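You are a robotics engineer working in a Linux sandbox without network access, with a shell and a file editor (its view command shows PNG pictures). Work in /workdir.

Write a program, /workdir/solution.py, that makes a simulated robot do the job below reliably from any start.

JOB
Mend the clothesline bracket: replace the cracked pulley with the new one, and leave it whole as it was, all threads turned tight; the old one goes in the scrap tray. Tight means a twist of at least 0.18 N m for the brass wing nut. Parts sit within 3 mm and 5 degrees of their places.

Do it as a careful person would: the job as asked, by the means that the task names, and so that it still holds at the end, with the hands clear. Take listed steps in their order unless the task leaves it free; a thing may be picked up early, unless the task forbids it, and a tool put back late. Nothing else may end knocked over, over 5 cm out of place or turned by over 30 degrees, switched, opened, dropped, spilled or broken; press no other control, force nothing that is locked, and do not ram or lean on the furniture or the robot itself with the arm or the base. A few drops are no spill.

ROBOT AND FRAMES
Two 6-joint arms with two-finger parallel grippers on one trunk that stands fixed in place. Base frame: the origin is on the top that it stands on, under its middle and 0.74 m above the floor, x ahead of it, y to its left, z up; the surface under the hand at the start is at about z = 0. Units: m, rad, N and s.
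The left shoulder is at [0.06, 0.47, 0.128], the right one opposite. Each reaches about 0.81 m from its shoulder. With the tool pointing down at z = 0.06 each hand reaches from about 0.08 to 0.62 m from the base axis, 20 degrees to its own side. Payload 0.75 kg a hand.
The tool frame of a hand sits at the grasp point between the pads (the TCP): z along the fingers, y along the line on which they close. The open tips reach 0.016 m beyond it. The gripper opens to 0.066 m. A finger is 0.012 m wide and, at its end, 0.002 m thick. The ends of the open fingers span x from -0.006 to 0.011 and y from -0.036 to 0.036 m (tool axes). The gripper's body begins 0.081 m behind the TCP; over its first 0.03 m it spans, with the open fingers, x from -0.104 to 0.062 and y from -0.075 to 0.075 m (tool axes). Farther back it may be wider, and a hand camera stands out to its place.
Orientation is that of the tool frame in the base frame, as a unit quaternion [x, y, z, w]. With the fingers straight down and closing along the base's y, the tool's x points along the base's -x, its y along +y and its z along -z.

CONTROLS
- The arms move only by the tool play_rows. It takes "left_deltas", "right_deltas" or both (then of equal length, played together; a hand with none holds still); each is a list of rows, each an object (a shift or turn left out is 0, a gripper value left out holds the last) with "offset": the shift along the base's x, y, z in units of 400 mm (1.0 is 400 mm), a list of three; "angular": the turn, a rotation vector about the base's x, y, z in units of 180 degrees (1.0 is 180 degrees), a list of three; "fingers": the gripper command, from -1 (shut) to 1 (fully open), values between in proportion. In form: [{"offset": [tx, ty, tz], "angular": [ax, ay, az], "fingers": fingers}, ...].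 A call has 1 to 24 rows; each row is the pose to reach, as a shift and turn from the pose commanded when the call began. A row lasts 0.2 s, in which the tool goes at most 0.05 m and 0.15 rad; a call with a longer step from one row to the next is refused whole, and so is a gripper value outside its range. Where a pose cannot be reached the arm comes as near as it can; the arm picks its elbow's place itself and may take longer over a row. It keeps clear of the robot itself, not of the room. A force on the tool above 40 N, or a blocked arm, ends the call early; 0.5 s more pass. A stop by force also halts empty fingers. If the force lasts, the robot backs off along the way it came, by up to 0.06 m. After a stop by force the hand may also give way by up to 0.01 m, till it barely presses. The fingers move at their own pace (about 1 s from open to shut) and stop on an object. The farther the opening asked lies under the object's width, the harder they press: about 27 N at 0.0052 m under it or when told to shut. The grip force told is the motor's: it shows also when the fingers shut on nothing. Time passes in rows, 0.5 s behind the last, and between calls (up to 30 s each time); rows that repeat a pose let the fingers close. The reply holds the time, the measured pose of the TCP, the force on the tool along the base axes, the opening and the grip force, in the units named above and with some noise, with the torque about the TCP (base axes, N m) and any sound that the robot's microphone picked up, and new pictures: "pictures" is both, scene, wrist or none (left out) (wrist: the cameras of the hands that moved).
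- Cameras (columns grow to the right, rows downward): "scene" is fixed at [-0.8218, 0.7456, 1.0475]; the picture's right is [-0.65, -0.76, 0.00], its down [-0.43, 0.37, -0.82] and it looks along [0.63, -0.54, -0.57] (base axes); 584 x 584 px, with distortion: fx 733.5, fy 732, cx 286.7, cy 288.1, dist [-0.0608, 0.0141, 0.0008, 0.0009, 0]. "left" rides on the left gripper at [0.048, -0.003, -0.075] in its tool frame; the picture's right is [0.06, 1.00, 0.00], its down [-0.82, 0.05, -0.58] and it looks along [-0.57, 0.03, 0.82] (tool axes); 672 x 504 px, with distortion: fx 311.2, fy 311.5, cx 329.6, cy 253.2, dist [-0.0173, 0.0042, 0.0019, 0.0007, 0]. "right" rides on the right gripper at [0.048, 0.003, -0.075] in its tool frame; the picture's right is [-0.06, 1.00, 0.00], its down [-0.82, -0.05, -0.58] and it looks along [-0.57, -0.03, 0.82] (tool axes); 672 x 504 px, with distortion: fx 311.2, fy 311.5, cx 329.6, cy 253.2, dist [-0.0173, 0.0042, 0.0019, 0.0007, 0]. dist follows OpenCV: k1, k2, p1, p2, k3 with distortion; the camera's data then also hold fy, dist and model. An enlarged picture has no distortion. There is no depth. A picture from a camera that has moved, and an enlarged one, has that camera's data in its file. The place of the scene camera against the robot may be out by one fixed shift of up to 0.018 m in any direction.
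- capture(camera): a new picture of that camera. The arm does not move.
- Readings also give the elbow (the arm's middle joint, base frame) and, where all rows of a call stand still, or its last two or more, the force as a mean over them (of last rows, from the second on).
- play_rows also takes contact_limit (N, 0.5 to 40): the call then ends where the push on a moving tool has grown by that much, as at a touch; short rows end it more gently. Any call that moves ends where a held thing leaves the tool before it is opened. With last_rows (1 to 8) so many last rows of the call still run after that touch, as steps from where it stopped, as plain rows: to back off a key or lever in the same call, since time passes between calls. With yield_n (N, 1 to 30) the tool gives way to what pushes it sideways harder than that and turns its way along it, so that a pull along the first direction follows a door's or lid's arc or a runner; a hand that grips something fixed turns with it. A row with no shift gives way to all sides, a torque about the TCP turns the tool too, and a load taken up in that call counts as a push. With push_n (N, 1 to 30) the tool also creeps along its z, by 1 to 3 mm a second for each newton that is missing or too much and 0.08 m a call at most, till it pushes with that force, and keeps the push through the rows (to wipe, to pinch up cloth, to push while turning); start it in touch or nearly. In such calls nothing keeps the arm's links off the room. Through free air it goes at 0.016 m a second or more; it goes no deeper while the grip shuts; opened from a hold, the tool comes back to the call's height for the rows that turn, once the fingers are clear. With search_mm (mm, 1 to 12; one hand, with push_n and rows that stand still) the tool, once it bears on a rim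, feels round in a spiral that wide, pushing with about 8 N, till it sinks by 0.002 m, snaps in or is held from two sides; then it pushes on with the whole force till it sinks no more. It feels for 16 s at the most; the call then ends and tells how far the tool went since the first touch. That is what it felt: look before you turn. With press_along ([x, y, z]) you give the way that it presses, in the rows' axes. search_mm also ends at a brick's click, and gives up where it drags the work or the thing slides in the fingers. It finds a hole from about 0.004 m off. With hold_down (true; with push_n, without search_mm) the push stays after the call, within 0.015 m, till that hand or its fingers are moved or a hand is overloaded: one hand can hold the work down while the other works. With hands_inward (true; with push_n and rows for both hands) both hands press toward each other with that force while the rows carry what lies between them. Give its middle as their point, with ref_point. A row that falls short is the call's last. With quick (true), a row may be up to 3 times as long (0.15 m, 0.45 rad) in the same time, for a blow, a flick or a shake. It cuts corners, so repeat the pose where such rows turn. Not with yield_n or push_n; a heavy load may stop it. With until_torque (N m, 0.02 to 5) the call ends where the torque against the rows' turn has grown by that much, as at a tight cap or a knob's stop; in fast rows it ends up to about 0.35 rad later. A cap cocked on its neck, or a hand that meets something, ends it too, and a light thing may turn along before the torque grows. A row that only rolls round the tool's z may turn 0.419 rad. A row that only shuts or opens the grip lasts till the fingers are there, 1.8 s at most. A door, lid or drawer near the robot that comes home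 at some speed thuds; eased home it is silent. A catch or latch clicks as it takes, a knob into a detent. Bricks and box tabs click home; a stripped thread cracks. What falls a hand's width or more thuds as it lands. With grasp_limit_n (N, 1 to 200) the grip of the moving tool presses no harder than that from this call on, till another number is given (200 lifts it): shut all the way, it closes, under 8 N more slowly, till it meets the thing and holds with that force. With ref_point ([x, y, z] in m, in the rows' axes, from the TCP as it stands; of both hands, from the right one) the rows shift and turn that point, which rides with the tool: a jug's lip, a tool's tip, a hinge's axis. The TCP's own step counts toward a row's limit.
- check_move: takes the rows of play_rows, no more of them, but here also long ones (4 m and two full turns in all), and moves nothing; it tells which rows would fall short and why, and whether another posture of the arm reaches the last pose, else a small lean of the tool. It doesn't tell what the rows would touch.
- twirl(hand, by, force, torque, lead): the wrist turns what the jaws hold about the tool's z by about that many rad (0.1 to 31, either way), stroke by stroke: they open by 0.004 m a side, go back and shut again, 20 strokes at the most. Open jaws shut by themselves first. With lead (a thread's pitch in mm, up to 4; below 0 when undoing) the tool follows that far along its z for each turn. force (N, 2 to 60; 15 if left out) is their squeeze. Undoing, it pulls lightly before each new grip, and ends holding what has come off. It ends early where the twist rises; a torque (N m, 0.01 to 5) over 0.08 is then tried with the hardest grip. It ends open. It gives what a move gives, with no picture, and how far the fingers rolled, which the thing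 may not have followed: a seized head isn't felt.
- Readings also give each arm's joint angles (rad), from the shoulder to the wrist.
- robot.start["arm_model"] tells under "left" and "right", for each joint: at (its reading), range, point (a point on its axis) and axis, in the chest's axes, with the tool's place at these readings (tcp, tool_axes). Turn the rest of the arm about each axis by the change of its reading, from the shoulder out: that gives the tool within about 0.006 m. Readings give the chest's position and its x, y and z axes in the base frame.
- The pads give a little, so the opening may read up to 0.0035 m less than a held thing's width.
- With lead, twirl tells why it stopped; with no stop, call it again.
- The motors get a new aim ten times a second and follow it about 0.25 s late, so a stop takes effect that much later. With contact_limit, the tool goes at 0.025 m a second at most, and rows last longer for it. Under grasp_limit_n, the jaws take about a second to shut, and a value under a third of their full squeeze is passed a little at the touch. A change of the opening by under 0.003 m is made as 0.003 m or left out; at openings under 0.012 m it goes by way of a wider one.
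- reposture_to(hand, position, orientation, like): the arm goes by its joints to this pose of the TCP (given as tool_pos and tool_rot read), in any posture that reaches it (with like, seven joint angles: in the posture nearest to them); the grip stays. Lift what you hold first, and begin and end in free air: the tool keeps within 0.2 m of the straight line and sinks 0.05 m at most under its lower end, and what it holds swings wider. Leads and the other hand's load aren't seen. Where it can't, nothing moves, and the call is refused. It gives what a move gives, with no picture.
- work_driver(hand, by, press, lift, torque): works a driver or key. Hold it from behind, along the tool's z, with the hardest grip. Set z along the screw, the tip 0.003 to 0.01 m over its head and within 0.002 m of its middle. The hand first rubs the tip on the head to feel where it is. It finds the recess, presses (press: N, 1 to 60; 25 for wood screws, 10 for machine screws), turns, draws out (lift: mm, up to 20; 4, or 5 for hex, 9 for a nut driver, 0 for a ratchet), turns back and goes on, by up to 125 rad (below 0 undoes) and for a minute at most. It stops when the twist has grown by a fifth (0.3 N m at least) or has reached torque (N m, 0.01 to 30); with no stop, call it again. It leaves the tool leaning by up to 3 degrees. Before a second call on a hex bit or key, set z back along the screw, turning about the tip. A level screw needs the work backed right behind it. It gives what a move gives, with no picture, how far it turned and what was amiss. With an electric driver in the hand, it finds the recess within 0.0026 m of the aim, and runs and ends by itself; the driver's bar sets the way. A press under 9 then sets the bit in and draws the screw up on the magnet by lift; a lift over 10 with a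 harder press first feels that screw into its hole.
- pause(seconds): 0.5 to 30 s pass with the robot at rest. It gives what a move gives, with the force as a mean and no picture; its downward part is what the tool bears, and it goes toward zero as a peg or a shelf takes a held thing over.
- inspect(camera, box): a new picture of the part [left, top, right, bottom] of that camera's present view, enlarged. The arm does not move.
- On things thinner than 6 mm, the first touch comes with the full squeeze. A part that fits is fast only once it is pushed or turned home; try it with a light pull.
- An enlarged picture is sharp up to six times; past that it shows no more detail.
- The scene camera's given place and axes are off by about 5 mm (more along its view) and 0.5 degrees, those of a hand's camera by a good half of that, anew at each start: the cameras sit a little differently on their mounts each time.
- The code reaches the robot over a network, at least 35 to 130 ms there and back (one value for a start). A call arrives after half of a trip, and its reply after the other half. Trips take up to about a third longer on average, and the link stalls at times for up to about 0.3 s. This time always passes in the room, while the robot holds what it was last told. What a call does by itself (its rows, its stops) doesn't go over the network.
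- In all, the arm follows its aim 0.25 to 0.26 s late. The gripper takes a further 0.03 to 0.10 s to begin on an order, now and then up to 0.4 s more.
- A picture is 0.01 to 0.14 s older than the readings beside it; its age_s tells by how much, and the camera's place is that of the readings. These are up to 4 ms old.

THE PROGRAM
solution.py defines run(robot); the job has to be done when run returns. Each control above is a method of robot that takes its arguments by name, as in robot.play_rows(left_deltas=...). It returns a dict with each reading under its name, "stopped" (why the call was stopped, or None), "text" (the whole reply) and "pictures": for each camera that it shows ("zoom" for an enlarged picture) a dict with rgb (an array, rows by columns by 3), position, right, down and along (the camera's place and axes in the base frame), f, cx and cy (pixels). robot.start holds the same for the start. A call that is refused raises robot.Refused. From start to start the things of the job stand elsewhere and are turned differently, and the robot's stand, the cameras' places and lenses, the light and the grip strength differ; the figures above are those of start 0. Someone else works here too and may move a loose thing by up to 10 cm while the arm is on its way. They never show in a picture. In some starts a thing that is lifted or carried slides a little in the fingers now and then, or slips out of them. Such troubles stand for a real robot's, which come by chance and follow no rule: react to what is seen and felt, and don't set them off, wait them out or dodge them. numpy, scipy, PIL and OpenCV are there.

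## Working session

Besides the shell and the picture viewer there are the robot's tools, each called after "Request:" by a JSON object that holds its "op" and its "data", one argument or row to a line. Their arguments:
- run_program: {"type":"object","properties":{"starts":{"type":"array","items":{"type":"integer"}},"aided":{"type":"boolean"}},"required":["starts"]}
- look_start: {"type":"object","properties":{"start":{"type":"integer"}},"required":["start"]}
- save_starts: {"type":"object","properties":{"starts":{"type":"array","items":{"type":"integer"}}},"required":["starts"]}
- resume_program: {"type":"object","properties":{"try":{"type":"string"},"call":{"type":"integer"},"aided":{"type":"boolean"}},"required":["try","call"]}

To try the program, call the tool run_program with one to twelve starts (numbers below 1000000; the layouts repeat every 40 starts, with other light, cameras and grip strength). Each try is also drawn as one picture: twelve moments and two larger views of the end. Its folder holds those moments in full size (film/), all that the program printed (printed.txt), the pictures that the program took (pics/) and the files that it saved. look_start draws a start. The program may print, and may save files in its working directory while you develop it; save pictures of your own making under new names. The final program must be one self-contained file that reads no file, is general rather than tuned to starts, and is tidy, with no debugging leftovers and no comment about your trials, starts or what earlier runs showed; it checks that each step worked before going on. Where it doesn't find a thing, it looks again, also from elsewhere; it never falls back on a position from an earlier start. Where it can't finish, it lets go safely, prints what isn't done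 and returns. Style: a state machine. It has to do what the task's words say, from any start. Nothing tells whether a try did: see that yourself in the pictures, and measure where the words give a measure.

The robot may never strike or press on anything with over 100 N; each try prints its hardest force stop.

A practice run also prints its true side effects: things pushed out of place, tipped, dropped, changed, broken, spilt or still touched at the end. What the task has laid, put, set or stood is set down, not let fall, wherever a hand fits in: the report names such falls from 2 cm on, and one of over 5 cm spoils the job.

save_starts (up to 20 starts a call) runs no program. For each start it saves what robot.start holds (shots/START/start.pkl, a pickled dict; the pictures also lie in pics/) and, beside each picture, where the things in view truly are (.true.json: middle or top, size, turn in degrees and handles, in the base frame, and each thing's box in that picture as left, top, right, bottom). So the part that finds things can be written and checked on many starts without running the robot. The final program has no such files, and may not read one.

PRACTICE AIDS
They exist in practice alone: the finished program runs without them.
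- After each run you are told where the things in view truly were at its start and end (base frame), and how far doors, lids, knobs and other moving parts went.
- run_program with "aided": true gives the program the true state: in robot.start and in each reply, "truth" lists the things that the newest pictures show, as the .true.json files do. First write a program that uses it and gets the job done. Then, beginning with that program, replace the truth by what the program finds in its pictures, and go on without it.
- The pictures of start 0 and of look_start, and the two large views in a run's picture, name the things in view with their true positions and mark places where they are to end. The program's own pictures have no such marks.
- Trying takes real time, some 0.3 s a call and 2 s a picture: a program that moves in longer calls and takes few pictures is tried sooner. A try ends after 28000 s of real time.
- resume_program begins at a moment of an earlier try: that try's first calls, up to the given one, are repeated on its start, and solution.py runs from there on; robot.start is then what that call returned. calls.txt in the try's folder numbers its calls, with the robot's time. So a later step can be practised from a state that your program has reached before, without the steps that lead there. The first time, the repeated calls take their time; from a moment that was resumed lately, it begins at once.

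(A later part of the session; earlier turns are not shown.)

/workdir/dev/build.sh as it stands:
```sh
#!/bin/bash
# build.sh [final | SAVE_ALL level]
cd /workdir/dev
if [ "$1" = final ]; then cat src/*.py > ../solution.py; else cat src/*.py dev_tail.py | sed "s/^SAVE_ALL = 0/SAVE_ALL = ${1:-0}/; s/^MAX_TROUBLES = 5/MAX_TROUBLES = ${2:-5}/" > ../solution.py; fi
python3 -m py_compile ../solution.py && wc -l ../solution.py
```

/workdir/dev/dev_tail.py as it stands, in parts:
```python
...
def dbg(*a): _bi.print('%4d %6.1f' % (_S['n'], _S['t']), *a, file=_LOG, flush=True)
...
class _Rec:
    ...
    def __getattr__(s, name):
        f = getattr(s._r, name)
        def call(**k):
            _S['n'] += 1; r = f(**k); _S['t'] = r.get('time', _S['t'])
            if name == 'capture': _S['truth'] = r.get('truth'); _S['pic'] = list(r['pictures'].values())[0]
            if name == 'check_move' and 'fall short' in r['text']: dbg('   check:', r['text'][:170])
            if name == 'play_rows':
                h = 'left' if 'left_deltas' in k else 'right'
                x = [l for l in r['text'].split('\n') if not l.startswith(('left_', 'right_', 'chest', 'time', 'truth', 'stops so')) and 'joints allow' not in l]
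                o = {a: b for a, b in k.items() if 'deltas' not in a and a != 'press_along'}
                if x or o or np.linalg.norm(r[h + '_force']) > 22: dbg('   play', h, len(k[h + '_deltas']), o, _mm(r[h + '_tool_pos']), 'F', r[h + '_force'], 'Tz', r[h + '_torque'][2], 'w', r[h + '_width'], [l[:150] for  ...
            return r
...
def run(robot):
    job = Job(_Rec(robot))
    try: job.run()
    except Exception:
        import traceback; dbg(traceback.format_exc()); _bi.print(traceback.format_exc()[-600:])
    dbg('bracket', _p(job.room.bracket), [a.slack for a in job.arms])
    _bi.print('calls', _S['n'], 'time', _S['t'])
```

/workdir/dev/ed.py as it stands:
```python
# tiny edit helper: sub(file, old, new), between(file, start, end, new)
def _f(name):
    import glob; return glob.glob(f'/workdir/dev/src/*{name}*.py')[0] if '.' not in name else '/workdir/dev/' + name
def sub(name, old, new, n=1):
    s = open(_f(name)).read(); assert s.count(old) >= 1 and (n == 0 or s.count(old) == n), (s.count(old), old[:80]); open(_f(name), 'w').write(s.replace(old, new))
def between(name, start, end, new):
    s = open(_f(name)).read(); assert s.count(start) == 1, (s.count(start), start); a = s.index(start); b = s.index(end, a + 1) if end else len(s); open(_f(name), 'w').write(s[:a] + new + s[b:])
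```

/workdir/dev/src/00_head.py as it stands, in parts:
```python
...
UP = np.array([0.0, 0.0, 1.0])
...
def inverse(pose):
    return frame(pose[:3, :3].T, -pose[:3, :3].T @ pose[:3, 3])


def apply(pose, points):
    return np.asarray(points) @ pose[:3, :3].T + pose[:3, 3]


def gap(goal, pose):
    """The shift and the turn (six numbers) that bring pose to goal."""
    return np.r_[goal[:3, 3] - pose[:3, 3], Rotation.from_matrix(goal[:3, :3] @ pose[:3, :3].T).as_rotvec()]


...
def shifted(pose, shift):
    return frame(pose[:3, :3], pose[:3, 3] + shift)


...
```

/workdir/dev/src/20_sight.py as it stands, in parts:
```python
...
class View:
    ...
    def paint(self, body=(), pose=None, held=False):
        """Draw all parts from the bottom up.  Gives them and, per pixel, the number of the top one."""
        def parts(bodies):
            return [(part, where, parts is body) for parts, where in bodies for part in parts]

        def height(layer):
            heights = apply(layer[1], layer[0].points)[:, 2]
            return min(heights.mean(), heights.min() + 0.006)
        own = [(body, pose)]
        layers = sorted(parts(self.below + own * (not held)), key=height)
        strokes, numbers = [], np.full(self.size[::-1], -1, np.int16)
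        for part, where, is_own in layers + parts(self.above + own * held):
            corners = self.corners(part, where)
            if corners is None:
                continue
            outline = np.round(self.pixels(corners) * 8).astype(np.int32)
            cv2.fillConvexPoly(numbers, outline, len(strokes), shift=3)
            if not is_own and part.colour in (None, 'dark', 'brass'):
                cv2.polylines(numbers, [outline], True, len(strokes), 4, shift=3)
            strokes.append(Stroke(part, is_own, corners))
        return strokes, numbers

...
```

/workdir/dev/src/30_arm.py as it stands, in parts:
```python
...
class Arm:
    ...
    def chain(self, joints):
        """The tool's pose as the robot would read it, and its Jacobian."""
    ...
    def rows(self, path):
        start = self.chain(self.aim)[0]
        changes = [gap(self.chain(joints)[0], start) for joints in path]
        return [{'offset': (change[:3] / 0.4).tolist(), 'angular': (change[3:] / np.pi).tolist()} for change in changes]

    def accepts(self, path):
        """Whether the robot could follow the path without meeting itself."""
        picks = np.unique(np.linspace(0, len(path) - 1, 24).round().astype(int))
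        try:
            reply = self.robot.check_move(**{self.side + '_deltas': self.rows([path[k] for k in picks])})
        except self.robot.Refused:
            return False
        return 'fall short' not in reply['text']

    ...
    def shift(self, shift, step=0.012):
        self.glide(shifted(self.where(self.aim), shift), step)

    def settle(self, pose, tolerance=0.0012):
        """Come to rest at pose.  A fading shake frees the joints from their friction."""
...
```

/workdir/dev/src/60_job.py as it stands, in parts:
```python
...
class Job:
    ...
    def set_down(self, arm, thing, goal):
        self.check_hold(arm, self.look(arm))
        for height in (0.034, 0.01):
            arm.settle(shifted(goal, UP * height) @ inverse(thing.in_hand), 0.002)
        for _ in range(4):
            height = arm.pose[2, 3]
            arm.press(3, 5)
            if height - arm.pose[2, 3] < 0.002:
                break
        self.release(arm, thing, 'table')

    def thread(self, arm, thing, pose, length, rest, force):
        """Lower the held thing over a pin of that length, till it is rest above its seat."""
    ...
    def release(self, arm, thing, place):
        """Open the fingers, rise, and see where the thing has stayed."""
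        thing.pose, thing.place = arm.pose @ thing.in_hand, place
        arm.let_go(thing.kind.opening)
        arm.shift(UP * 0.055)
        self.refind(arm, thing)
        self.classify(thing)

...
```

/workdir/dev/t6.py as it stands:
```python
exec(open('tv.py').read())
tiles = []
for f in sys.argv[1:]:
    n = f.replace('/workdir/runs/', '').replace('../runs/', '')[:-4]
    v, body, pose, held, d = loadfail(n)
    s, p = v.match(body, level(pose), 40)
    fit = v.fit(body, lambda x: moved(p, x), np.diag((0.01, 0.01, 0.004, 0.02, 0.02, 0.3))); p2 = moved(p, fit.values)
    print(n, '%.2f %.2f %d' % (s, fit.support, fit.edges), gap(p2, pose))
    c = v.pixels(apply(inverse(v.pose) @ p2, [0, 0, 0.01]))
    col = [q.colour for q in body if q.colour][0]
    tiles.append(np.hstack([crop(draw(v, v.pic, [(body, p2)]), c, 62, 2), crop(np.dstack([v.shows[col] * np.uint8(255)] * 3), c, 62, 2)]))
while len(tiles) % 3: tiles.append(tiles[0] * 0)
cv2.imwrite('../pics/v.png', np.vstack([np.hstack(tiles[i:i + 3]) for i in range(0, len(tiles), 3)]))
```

```bash
cd /workdir; sed -n '19,$p' runs/021_start0/dbg.txt | cut -c1-230 | head -150
```

```text
  36   48.6 ## unscrew wing nut
  37   48.6  plan strokes right 2.96 [199.8, -196.8, 107.5] y-179 t0.0 [0. 0. 1.] 0.6s
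  38   48.6   route right [[256, -402, 303], [200, -197, 182], [200, -197, 182]] 0.1s
  40   61.8    align right True ['0.96/312'] [0.7, 2.2, -2.6] [-0.4, 0.4, 0.3]
  40   61.8   follow wing nut True ['0.87/75'] [197.7, -197.4, 87.4] y91 t0.9 d [0.2, 0.2, -0.6] tool [-1.4, 6.6, 92.8] TRUE [195.0, -195.0, 99.0] y-90 t0 err [2.9, -2.3, -1.1]
  43   71.2    settle 2 [197.8, -198.6, 132.9] y91 t0.0 [-0.5, -1.1, 0.3] F [-0.2, -0.6, -1.7]
  44   71.2    align right True ['0.95/184'] [1.0, -1.5, 0.2] [-0.4, 0.3, 0.2]
  44   71.2   follow wing nut True ['0.86/95'] [197.6, -197.4, 88.5] y91 t0.5 d [-0.1, 0.3, 1.0] tool [2.1, -0.5, 45.1] TRUE [195.0, -195.0, 99.0] y-90 t0 err [2.5, -2.3, -0.0]
  45   75.5    settle 1 [197.6, -198.6, 108.0] y91 t0.0 [-0.9, -0.3, 0.6] F [-1.5, -1.4, -0.9]
  46   75.5    align right True ['0.98/205'] [-0.0, 0.2, -0.4] [0.1, 0.4, -0.0]
  46   75.5   follow wing nut True ['0.98/112'] [197.4, -197.2, 88.8] y91 t0.6 d [-0.0, 0.5, 0.4] tool [2.3, 2.0, 19.9] TRUE [195.0, -195.0, 99.0] y-90 t0 err [2.3, -2.1, 0.3]
  48   82.7    twist 3.14 Tz -0.11 F [-1.8, 1.6, 0.4] w 0.0132 j7 -0.51
  49   83.5    shift [0.0, 0.0, 10.0] -> [-0.2, -1.3, 2.7] F [0.3, 3.1, -13.8] w 0.0132
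  50   84.3    shift [-0.0, -0.0, -10.0] -> [0.0, -0.1, 0.0] F [0.0, -0.5, 6.4] w 0.0132
  53   92.0    settle 1 [197.0, -196.9, 109.1] y90 t0.0 [0.6, -0.2, -0.5] F [-1.5, -0.2, 0.2]
  54   92.0    align right True ['0.95/204'] [-0.1, -0.2, 0.1] [-0.1, 0.1, 0.0]
  54   92.0   follow wing nut True ['0.98/111'] [197.3, -197.1, 89.5] y-91 t0.7 d [0.3, -1.3, -0.2] tool [0.2, 0.5, 19.5] TRUE [195.0, -195.0, 99.0] y88 t0 err [2.3, -2.0, 1.0]
  56   99.2    twist 3.15 Tz -0.12 F [-1.3, -0.8, 0.3] w 0.0132 j7 -0.50
  57  100.0    shift [0.0, 0.0, 10.0] -> [0.1, -1.0, 2.1] F [1.4, 2.8, -14.8] w 0.0134
  58  100.9    shift [-0.0, -0.0, -10.0] -> [-0.1, -0.1, 0.2] F [2.4, 0.3, 6.5] w 0.0132
  61  108.4    settle 1 [198.7, -198.0, 109.6] y89 t0.0 [-0.3, -0.3, -0.8] F [0.2, 0.3, 0.0]
  62  108.4    align right True ['0.95/200'] [0.1, -0.2, -0.0] [-0.1, 0.1, 0.0]
  62  108.4   follow wing nut True ['0.97/111'] [197.3, -197.2, 89.9] y88 t0.7 d [-1.4, -0.3, -0.1] tool [1.5, -0.2, 19.4] TRUE [195.0, -195.0, 100.0] y-93 t0 err [2.3, -2.0, 0.4]
  64  115.6    twist 3.17 Tz -0.13 F [1.9, 1.4, -1.0] w 0.0132 j7 -0.50
  65  116.5    shift [0.0, 0.0, 10.0] -> [0.0, -1.3, 3.0] F [3.2, 3.0, -14.8] w 0.0132
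  66  117.3    shift [-0.0, -0.0, -10.0] -> [0.1, -0.1, 0.1] F [1.7, 1.0, 6.0] w 0.0132
  69  124.8    settle 1 [199.6, -198.9, 110.3] y89 t0.0 [0.8, -0.0, 0.5] F [1.1, 0.1, -1.8]
  70  124.8    align right True ['0.95/200'] [0.1, 0.2, 0.2] [-0.0, 0.0, 0.0]
  70  124.8   follow wing nut True ['0.98/111'] [197.4, -197.3, 90.3] y-92 t0.8 d [-2.3, 0.5, -0.4] tool [1.4, -2.0, 21.2] TRUE [195.0, -195.0, 100.0] y87 t0 err [2.3, -2.1, 0.8]
  71  128.7    settle 1 [197.3, -198.5, 109.8] y88 t0.0 [0.3, -0.8, -0.4] F [1.5, 1.7, 0.0]
  72  128.7    align right True ['0.94/202'] [-0.0, -0.0, -0.0] [0.0, 0.0, -0.1]
  72  128.7   follow wing nut True ['0.97/111'] [197.3, -197.1, 90.6] y-92 t0.9 d [-0.1, 0.2, 0.2] tool [2.6, 0.4, 19.2] TRUE [195.0, -195.0, 100.0] y87 t0 err [2.3, -2.0, 1.1]
  74  136.1    twist 3.20 Tz -0.14 F [-0.5, -1.2, -0.5] w 0.0132 j7 -0.50
  75  136.9    shift [0.0, 0.0, 10.0] -> [-0.3, -0.9, 1.7] F [1.3, 4.6, -14.8] w 0.0134
  76  137.8    shift [-0.0, -0.0, -10.0] -> [0.1, -0.1, 0.1] F [1.2, -0.5, 6.0] w 0.0132
  81  152.1    settle 3 [198.9, -198.4, 110.8] y90 t0.0 [-0.2, 0.5, 0.0] F [-0.3, 0.8, 0.2]
  82  152.1    align right True ['0.97/210'] [0.2, -0.2, 0.2] [-0.0, -0.0, -0.0]
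  82  152.1   follow wing nut True ['0.99/111'] [197.2, -197.2, 91.0] y90 t0.6 d [-1.6, 0.0, -0.3] tool [0.9, -0.3, 20.3] TRUE [195.0, -195.0, 101.0] y-91 t0 err [2.2, -2.1, 0.5]
  84  159.2    twist 3.15 Tz -0.15 F [1.9, 0.7, 1.2] w 0.0132 j7 -0.50
  85  160.1    shift [0.0, 0.0, 10.0] -> [0.1, -1.9, 2.4] F [3.1, 6.2, -14.9] w 0.0132
  86  160.9    shift [-0.0, -0.0, -10.0] -> [0.0, -0.2, 0.3] F [2.3, 0.4, 6.9] w 0.0132
  89  168.0    settle 1 [200.1, -197.0, 111.2] y90 t0.0 [-0.6, 0.6, -0.2] F [0.1, 1.6, -0.5]
  90  168.0    align right True ['0.98/202'] [0.1, 0.1, -0.1] [-0.0, -0.0, 0.1]
  90  168.0   follow wing nut True ['0.97/112'] [197.3, -197.1, 91.6] y-92 t0.8 d [-2.8, -1.3, -0.1] tool [-0.4, -1.1, 19.4] TRUE [195.0, -195.0, 101.0] y87 t0 err [2.3, -2.0, 1.1]
  92  175.3    settle 2 [197.3, -198.3, 111.1] y88 t0.0 [-0.5, -0.3, 0.5] F [-1.7, -2.2, -1.2]
  93  175.3    align right True ['0.96/202'] [-0.1, 0.0, -0.0] [0.0, 0.0, -0.1]
  93  175.3   follow wing nut True ['0.96/109'] [197.3, -197.2, 91.4] y-92 t0.8 d [-0.0, -0.1, -0.2] tool [1.9, 1.6, 20.4] TRUE [195.0, -195.0, 101.0] y87 t0 err [2.3, -2.1, 0.9]
  95  182.6    twist 3.19 Tz -0.1 F [-0.7, 1.9, 0.3] w 0.0132 j7 -0.51
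  96  183.5    shift [0.0, 0.0, 10.0] -> [-0.1, -1.6, 3.0] F [0.6, 3.5, -14.0] w 0.0132
  97  184.3    shift [-0.0, -0.0, -10.0] -> [0.0, -0.0, 0.1] F [-0.4, -0.6, 8.4] w 0.0132
 100  191.8    settle 1 [198.1, -197.1, 111.4] y90 t0.0 [0.4, 0.2, 0.1] F [0.3, -0.7, -0.5]
 101  191.8    align right True ['0.95/207'] [0.0, 0.0, -0.0] [-0.0, 0.0, 0.0]
 101  191.8   follow wing nut True ['0.97/109'] [197.3, -197.0, 92.2] y89 t0.7 d [-0.8, -1.1, 0.2] tool [0.1, -0.2, 19.5] TRUE [195.0, -195.0, 102.0] y-92 t0 err [2.3, -1.9, 0.7]
 103  199.1    twist 3.15 Tz -0.14 F [0.9, 2.1, -0.3] w 0.0132 j7 -0.50
 104  199.9    shift [0.0, 0.0, 10.0] -> [0.1, -1.1, 1.9] F [3.1, 3.9, -15.2] w 0.0134
 105  200.7    shift [-0.0, -0.0, -10.0] -> [0.1, -0.1, -0.0] F [2.4, 1.3, 7.4] w 0.0132
 108  208.0    settle 1 [199.3, -198.1, 112.1] y89 t0.0 [-0.2, -0.7, -0.8] F [0.3, 2.2, 0.6]
 109  208.0    align right True ['0.96/206'] [-0.2, -0.1, 0.1] [-0.0, 0.0, 0.0]
 109  208.0   follow wing nut True ['0.98/112'] [197.3, -197.1, 92.5] y-93 t0.9 d [-2.0, -0.2, -0.1] tool [1.9, -0.7, 19.2] TRUE [195.0, -195.0, 102.0] y86 t0 err [2.3, -1.9, 1.0]
 110  212.1    settle 1 [197.3, -198.3, 112.0] y87 t0.0 [0.2, 0.0, -0.1] F [-0.2, 0.4, -0.8]
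 111  212.1    align right True ['0.95/204'] [0.1, 0.1, -0.1] [0.0, -0.0, -0.0]
 111  212.1   follow wing nut True ['0.98/112'] [197.4, -197.1, 92.4] y-93 t0.7 d [0.0, -0.0, -0.1] tool [1.2, 1.0, 19.7] TRUE [195.0, -195.0, 102.0] y86 t0 err [2.3, -2.0, 0.9]
 113  219.4    twist 3.21 Tz -0.12 F [-0.3, 0.5, -0.5] w 0.0132 j7 -0.51
 114  220.3    shift [0.0, 0.0, 10.0] -> [0.1, -1.3, 2.5] F [1.1, 3.4, -14.6] w 0.0132
 115  221.1    shift [-0.0, -0.0, -10.0] -> [0.1, -0.1, 0.1] F [1.1, -0.2, 7.8] w 0.0132
 118  229.0    settle 1 [198.4, -197.5, 112.7] y90 t0.0 [0.0, 0.6, -0.2] F [0.3, 0.6, -2.2]
 119  229.0    align right True ['0.96/206'] [0.1, -0.0, -0.1] [0.0, 0.0, -0.0]
 119  229.0   follow wing nut True ['0.99/111'] [197.4, -197.1, 92.9] y89 t0.9 d [-1.0, -0.8, -0.3] tool [-0.1, -0.0, 19.8] TRUE [195.0, -195.0, 103.0] y-92 t0 err [2.4, -1.9, 0.4]
 120  233.1    settle 1 [197.4, -198.3, 112.4] y89 t0.0 [0.1, -0.8, 0.4] F [0.4, -0.4, -0.7]
 121  233.1    align right True ['0.96/203'] [-0.0, 0.1, 0.1] [0.0, 0.0, -0.0]
 121  233.1   follow wing nut True ['0.99/112'] [197.4, -197.0, 93.1] y89 t0.8 d [-0.1, 0.1, 0.2] tool [2.3, 0.8, 20.1] TRUE [195.0, -195.0, 103.0] y-92 t0 err [2.4, -1.8, 0.6]
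 123  240.4    twist 3.18 Tz -0.12 F [0.7, 2.0, -0.2] w 0.0132 j7 -0.50
 124  241.2    shift [0.0, 0.0, 10.0] -> [-0.1, -1.1, 2.7] F [2.2, 1.8, -14.8] w 0.0132
 125  242.0    shift [-0.0, -0.0, -10.0] -> [0.1, -0.1, 0.1] F [0.0, -1.5, 8.5] w 0.0132
 129  253.2    settle 2 [198.4, -197.6, 113.2] y90 t0.0 [-0.3, -0.9, 0.1] F [-0.3, -0.5, -0.4]
 130  253.2    align right True ['0.95/205'] [0.1, -0.2, -0.1] [-0.0, 0.0, -0.0]
 130  253.2   follow wing nut True ['0.98/112'] [197.3, -196.9, 93.6] y-90 t0.8 d [-1.1, -0.5, -0.1] tool [1.5, 0.1, 19.9] TRUE [195.0, -195.0, 103.0] y89 t0 err [2.3, -1.7, 1.1]
 132  260.3    twist 3.15 Tz -0.1 F [0.4, 2.1, 0.3] w 0.0132 j7 -0.50
 133  261.2    shift [0.0, 0.0, 10.0] -> [-0.1, -1.2, 2.0] F [3.7, 7.1, -14.6] w 0.0132
 134  262.0    shift [-0.0, -0.0, -10.0] -> [0.0, -0.2, 0.1] F [2.2, 2.0, 5.8] w 0.0132
 137  269.6    settle 1 [199.5, -197.6, 113.7] y89 t0.0 [-0.3, -1.0, -0.4] F [-0.6, 0.0, -1.6]
 138  269.6    align right True ['0.96/206'] [-0.0, 0.1, 0.0] [-0.0, 0.1, 0.0]
 138  269.6   follow wing nut True ['0.96/110'] [197.4, -196.9, 94.0] y87 t0.8 d [-2.1, -0.5, -0.2] tool [1.9, -0.8, 19.6] TRUE [195.0, -195.0, 104.0] y-94 t0 err [2.4, -1.8, 0.5]
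 139  273.4    settle 1 [197.3, -198.1, 113.5] y87 t0.0 [0.1, 1.0, 0.2] F [-0.7, 1.0, -0.3]
 140  273.4    align right True ['0.96/203'] [0.0, 0.0, -0.0] [0.0, -0.0, -0.0]
 140  273.4   follow wing nut True ['0.98/110'] [197.4, -197.0, 94.0] y87 t0.8 d [-0.0, -0.0, -0.0] tool [0.3, 0.8, 20.0] TRUE [195.0, -195.0, 104.0] y-94 t0 err [2.4, -1.8, 0.5]
 142  280.8    twist 3.20 Tz -0.15 F [-0.3, 1.4, 0.1] w 0.0132 j7 -0.50
 143  281.7    shift [0.0, 0.0, 10.0] -> [-0.2, -1.6, 2.9] F [1.6, 4.1, -14.6] w 0.0132
 144  282.5    shift [-0.0, -0.0, -10.0] -> [-0.0, -0.0, -0.0] F [0.0, 0.7, 8.1] w 0.0132
 147  290.4    settle 1 [198.5, -196.6, 114.2] y89 t0.0 [-0.1, -0.0, -1.1] F [0.5, 2.9, -0.3]
 148  290.4    align right True ['0.96/209'] [-0.1, 0.1, -0.1] [0.0, 0.0, -0.0]
 148  290.4   follow wing nut True ['0.99/111'] [197.3, -197.0, 94.4] y-92 t1.0 d [-1.1, -1.6, -0.3] tool [-0.3, 0.2, 18.9] TRUE [195.0, -195.0, 104.0] y87 t0 err [2.3, -1.8, 0.9]
 150  297.7    settle 2 [197.3, -198.2, 113.9] y88 t0.0 [-1.0, 0.4, -0.3] F [0.5, 0.8, 0.0]
 151  297.7    align right True ['0.96/201'] [0.1, -0.1, 0.1] [0.0, -0.1, -0.0]
 151  297.7   follow wing nut True ['0.98/110'] [197.3, -196.9, 94.5] y-92 t0.7 d [-0.0, 0.1, 0.1] tool [0.8, 1.8, 19.4] TRUE [195.0, -195.0, 104.0] y87 t0 err [2.3, -1.8, 1.0]
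 153  304.9    twist 3.18 Tz -0.12 F [-0.1, 3.0, 0.8] w 0.0132 j7 -0.50
 154  305.7    shift [0.0, 0.0, 10.0] -> [0.3, -1.5, 3.2] F [1.4, 1.7, -15.6] w 0.0134
 155  306.6    shift [-0.0, -0.0, -10.0] -> [0.1, -0.1, 0.2] F [1.4, 0.0, 7.4] w 0.0132
 158  314.1    settle 1 [197.3, -197.2, 114.8] y90 t0.0 [-0.1, -0.7, 0.0] F [-0.3, -1.7, -1.5]
 159  314.1    align right True ['0.96/202'] [0.2, 0.0, -0.2] [-0.0, 0.0, 0.0]
 159  314.1   follow wing nut True ['0.99/112'] [197.3, -196.8, 95.1] y89 t0.8 d [0.0, -0.9, -0.2] tool [1.2, 1.1, 20.1] TRUE [195.0, -195.0, 105.0] y-92 t0 err [2.3, -1.7, 0.6]
 161  321.3    twist 3.16 Tz -0.06 F [-1.5, -0.7, 0.1] w 0.0132 j7 -0.51
 162  322.1    shift [0.0, 0.0, 10.0] -> [-0.2, -0.2, 5.8] F [0.4, 0.0, -2.4] w 0.0132
 163  323.8    shift [0.0, 0.0, 30.0] -> [-0.4, -0.9, 27.3] F [0.4, -0.4, -3.6] w 0.0132
 164  323.8   hold wing nut True ['0.73/127'] [-0.2, -0.3, 21.4] y3 t2.4 w 0.0132 at [197.4, -196.9, 128.3] y-93 t4.1 TRUE [194.0, -197.0, 139.0] y88 t2 err [3.3, 0.8, -0.3]
 165  323.8  plan put right 0.43 [298.6, -156.9, 21.4] y-41 t2.4 [0. 0. 1.] 0.1s
 166  323.8   route right [[197, -196, 155], [299, -157, 150], [299, -157, 71]] 0.7s
 169  329.3    align right True ['0.77/76'] [-0.7, -2.2, 1.5] [-0.3, -0.9, 1.3]
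 169  329.3   hold wing nut True ['0.88/99'] [-0.4, -0.1, 21.8] y1 t1.0 w 0.0132 at [302.3, -151.5, 53.9] y-40 t2.0 TRUE [297.0, -154.0, 65.0] y137 t3 err [5.4, 2.9, -0.6]
 172  340.4    settle 3 [298.4, -157.4, 55.7] y-43 t1.0 [-0.2, -0.3, -0.4] F [2.1, 1.8, -1.3]
 173  344.1    settle 1 [298.4, -157.4, 31.7] y-43 t1.0 [0.3, -0.0, 0.0] F [4.6, 3.7, -0.7]
 174  345.7    play right 5 {'push_n': 3} [293.6, -162.5, 30.6] F [2.0, 0.2, 1.7] Tz 0.0 w 0.0132 
 176  349.0    shift [0.0, 0.0, 55.0] -> [-3.9, -4.0, 43.1] F [-1.0, -0.4, -3.6] w 0.0502
 177  349.0    align right True ['0.12/15', '0.80/122'] [-4.0, -0.4, 0.3] [-0.2, -0.4, -1.1]
 177  349.0   follow wing nut True ['0.93/82'] [300.3, -157.5, 1.6] y-45 t1.9 d [0.6, -2.1, -6.5] tool [0.8, -7.6, 71.2] TRUE [293.0, -157.0, 11.0] y133 t0 err [7.5, -0.7, 1.1]
 177  349.0 ## unscrew wing nut
 178  349.0    check: right hand would fall short: row 10, 11, 12, 13 (row 10: joint 6 at its end (1 is at the shoulder); short by 0.001 m and 1.187 rad; another posture of the arm reaches the
 179  349.0    check: right hand would fall short: row 11, 12 (row 11: joint 6 at its end (1 is at the shoulder); short by 0.002 m and 0.454 rad; another posture of the arm reaches the last po
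 180  349.0    check: right hand would fall short: row 11, 12 (row 11: joint 6 at its end (1 is at the shoulder); short by 0.001 m and 0.593 rad; another posture of the arm reaches the last po
 181  349.0    check: right hand would fall short: row 11, 12 (row 11: joint 6 at its end (1 is at the shoulder); short by 0.001 m and 0.733 rad; another posture of the arm reaches the last po
 182  349.0    check: right hand would fall short: row 11, 12 (row 11: joint 6 at its end (1 is at the shoulder); short by 0.001 m and 0.855 rad; another posture of the arm reaches the last po
 183  349.0  plan strokes right 3.23 [195.5, -15.8, 107.5] y-36 t0.0 [0. 0. 1.] 0.6s
 184  349.0   route right [[301, -159, 120], [196, -16, 182], [196, -16, 182]] 0.4s
 187  354.7    align right True ['0.96/173'] [-2.2, 4.6, 0.1] [0.6, -0.1, 0.2]
 187  354.7   follow wing nut True ['0.90/79'] [196.7, -15.6, 87.9] y92 t1.3 d [-0.2, -0.2, -0.1] tool [6.0, -8.3, 87.9] TRUE [195.0, -15.0, 99.0] y-90 t0 err [1.7, -0.4, -0.6]
 191  367.6    settle 3 [196.7, -14.4, 133.4] y-88 t0.0 [0.4, 0.7, -2.1] F [1.1, 6.1, 0.9]
 192  367.6    align right True ['0.97/189'] [-0.0, 1.6, -0.3] [0.1, -0.7, -0.1]
 192  367.6   follow wing nut True ['0.82/96'] [196.4, -14.5, 88.6] y91 t0.3 d [0.2, -0.3, 0.7] tool [3.4, -1.4, 42.7] TRUE [195.0, -15.0, 99.0] y-90 t0 err [1.4, 0.4, 0.1]
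 195  378.6    settle 3 [196.4, -13.3, 108.1] y-89 t0.0 [-1.3, 0.9, -0.3] F [0.7, -0.1, -0.3]
 196  378.6    align right True ['0.95/204'] [-0.3, -0.1, -0.1] [0.0, -0.4, -0.0]
 196  378.6   follow wing nut True ['0.79/109'] [196.1, -14.2, 88.8] y91 t0.5 d [-0.0, -0.5, 0.2] tool [3.6, -1.2, 18.9] TRUE [195.0, -15.0, 99.0] y-90 t0 err [1.1, 0.7, 0.3]
 198  385.0    twist 2.49 Tz -0.1 F [-2.9, -7.1, 0.4] w 0.0132 j7 -2.82
 199  385.9    shift [0.0, 0.0, 10.0] -> [0.0, 0.2, 0.1] F [-2.3, -6.7, -10.1] w 0.0132
 200  386.7    shift [-0.0, -0.0, -10.0] -> [0.0, -0.0, -0.0] F [-1.1, -3.2, 1.3] w 0.0132
 205  400.7    settle 3 [194.9, -15.4, 109.1] y-127 t0.0 [0.8, -0.3, 0.1] F [0.1, 0.0, -1.4]
 206  400.7    align right True ['0.97/226'] [0.2, 0.8, -0.1] [-0.2, -0.1, 0.3]
 206  400.7   follow wing nut False ['0.16/21', '0.35/42', '0.10/12', '0.36/29', '0.11/12'] [194.1, -16.2, 89.6] y-127 t3.6 d [0.0, 0.0, 0.0] tool [1.8, -0.4, 19.5] TRUE [195.0, -15.0, 99.0] y51 t0 err [-0.5, -0.7, 1.0]
 206  400.7 ## unscrew: the wing nut is not where it was
 209  405.4    shift [0.0, 0.0, 50.0] -> [0.4, 1.5, 41.8] F [0.6, -0.3, -2.9] w 0.066
 209  405.4 ## find wing nut
 211  405.4   route right [[194, -15, 159], [194, -16, 200], [194, -16, 200]] 0.1s
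 213  408.3    align right True ['0.93/320'] [1.1, 0.1, 0.7] [-0.0, 0.6, -0.4]
 213  408.3   follow wing nut True ['0.73/57'] [195.7, -15.6, 87.5] y-128 t0.3 d [1.6, 0.6, -2.1] tool [3.3, 4.4, 113.5] TRUE [195.0, -15.0, 99.0] y51 t0 err [0.7, -0.7, -1.0]
 213  408.3 ## unscrew wing nut
 214  408.3  plan strokes right 3.17 [197.9, -15.5, 107.5] y-179 t0.0 [0. 0. 1.] 0.3s
 215  408.3   route right [[194, -17, 201], [198, -15, 182], [198, -15, 182]] 0.1s
 217  410.7    align right True ['0.97/318'] [0.4, 0.1, -0.8] [0.0, 0.0, -0.0]
 217  410.7   follow wing nut False ['0.59/47', '0.15/11', '0.25/18', '0.19/14', '0.59/47'] [195.7, -15.6, 87.5] y-128 t0.3 d [0.0, 0.0, 0.0] tool [4.8, -4.4, 101.7] TRUE [195.0, -15.0, 99.0] y51 t0 err [0.7, -0.7, -1.0]
 217  410.7 ## unscrew: the wing nut is not where it was
 219  413.8 ## find wing nut
```

```bash
cd /workdir/dev; ls ../runs/021_start0/*FAIL.pkl; python3 t6.py $(ls ../runs/021_start0/*follow_FAIL.pkl | head -9)
```

```text
../runs/021_start0/v0206_follow_FAIL.pkl
../runs/021_start0/v0217_follow_FAIL.pkl
../runs/021_start0/v0232_follow_FAIL.pkl
../runs/021_start0/v0247_follow_FAIL.pkl
021_start0/v0206_follow_FAIL 0.72 0.99 109 [ 0.0014  0.002  -0.0007  0.0628 -0.0309 -0.0143]
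021_start0/v0217_follow_FAIL 0.65 0.82 61 [ 0.0005  0.0001 -0.0016  0.0052 -0.0065  0.0058]
021_start0/v0232_follow_FAIL 0.70 0.96 95 [-0.0009 -0.0004  0.0027 -0.0056  0.0008 -0.0059]
021_start0/v0247_follow_FAIL 0.71 0.82 93 [-0.0007 -0.0005  0.0027 -0.0093 -0.0089 -0.0001]
```

View /workdir/pics/v.png

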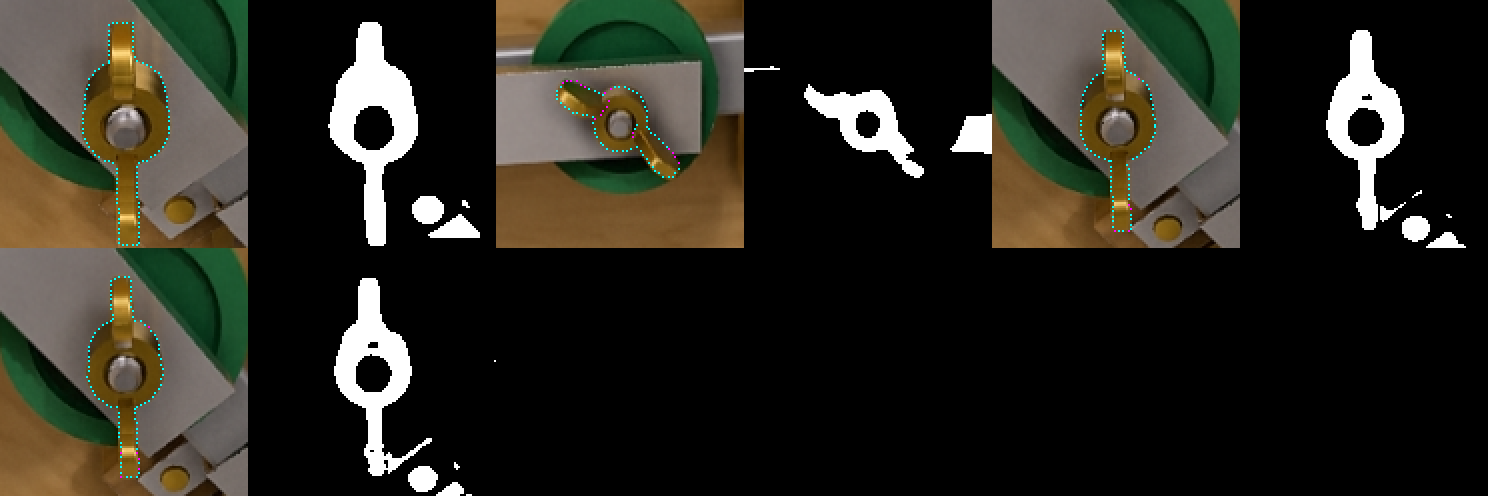

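```bash
cd /workdir/dev; python3 - <<'EOF'
from ed import *
between('sight', "        def parts(bodies):", "        strokes, numbers = [], np.full", """        def parts(bodies, own=False):
            return [(part, where, own) for parts, where in bodies for part in parts]

        def height(layer):
            heights = apply(layer[1], layer[0].points)[:, 2]
            return min(heights.mean(), heights.min() + 0.006)
        own = parts([(body, pose)], True)
        layers = sorted(parts(self.below) + own * (not held), key=height) + parts(self.above) + own * held
""")
sub('sight', "in layers + parts(self.above + own * held):", "in layers:")
between('arm', "        start = self.chain(self.aim)[0]\n        changes", "    def accepts", """        start, rows, last = self.chain(self.aim)[0], [], np.zeros(3)
        for joints in path:
            change = gap(self.chain(joints)[0], start)
            axis = change[3:] / max(np.linalg.norm(change[3:]), 1e-9)
            last = change[3:] + axis * 2 * np.pi * round(axis @ (last - change[3:]) / (2 * np.pi))
            rows.append({'offset': (change[:3] / 0.4).tolist(), 'angular': (last / np.pi).tolist()})
        return rows

""")
between('job', "        for height in (0.034, 0.01):", "        self.release(arm, thing, 'table')\n\n    def thread", """        for height in (0.034, 0.004):
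            arm.settle(shifted(goal, UP * height) @ inverse(thing.in_hand), 0.002)
        arm.shift(-0.008 * UP, 0.003)
""")
sub('dev_tail.py', """        def call(**k):
            _S['n'] += 1; r = f(**k);""", """        def call(**k):
            _S['n'] += 1
            try: r = f(**k)
            except s.Refused as e: dbg('   REFUSED', name, str(e)[:200]); raise
            pass;""")
sub('dev_tail.py', "    except Exception:\n        import traceback", "    except _Stop: pass\n    except Exception:\n        import traceback")
EOF
./build.sh 1 4
```

```text
1567 ../solution.py
```

Request:
{"op": "run_program", "data": {
  "starts": [0],
  "aided": true
}}

```text
start 0: the program ran to its end; ended at 1238 s after 731 calls; force stops 0; side effects: none; picture: runs/022_start0/film.png
truly, at the start (base frame, m): pulley middle [0.195, -0.015, 0.068], turned -90.0 degrees; pulley middle [0.234, -0.332, 0.009], turned -114.0 degrees; pulley middle [0.195, -0.195, 0.068], turned -90.0 degrees; keeper bar middle [0.195, -0.105, 0.083], turned -90.0 degrees; brass wing nut middle [0.195, -0.015, 0.099], turned -90.0 degrees; brass wing nut middle [0.195, -0.195, 0.099], turned -90.0 degrees; cracked pulley middle [0.195, -0.105, 0.068], turned -90.0 degrees; scrap tray top [0.23, 0.195, 0.004], turned -86.0 degrees; leaflet middle [0.492, -0.034, 0.133], turned -73.0 degrees; scrap tray middle [0.23, 0.195, 0.014], turned -86.0 degrees
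truly, at the end (base frame, m): pulley middle [0.195, -0.015, 0.068], turned -90.0 degrees; pulley middle [0.234, -0.332, 0.009], turned -114.0 degrees; pulley middle [0.195, -0.195, 0.068], turned -90.0 degrees; keeper bar middle [0.332, -0.331, 0.005], turned -89.0 degrees; brass wing nut middle [0.093, -0.073, 0.011], turned 1.0 degrees; brass wing nut middle [0.292, -0.158, 0.011], turned 179.0 degrees; cracked pulley middle [0.223, 0.192, 0.013], turned -31.0 degrees; scrap tray top [0.23, 0.195, 0.004], turned -86.0 degrees; scrap tray middle [0.23, 0.195, 0.014], turned -86.0 degrees
512 scrap: the cracked pulley is not where it was
560 scrap: the cracked pulley does not come free
616 scrap: the cracked pulley does not show in the fingers
731 find: the cracked pulley is not in sight
calls 731 time 1237.5
```

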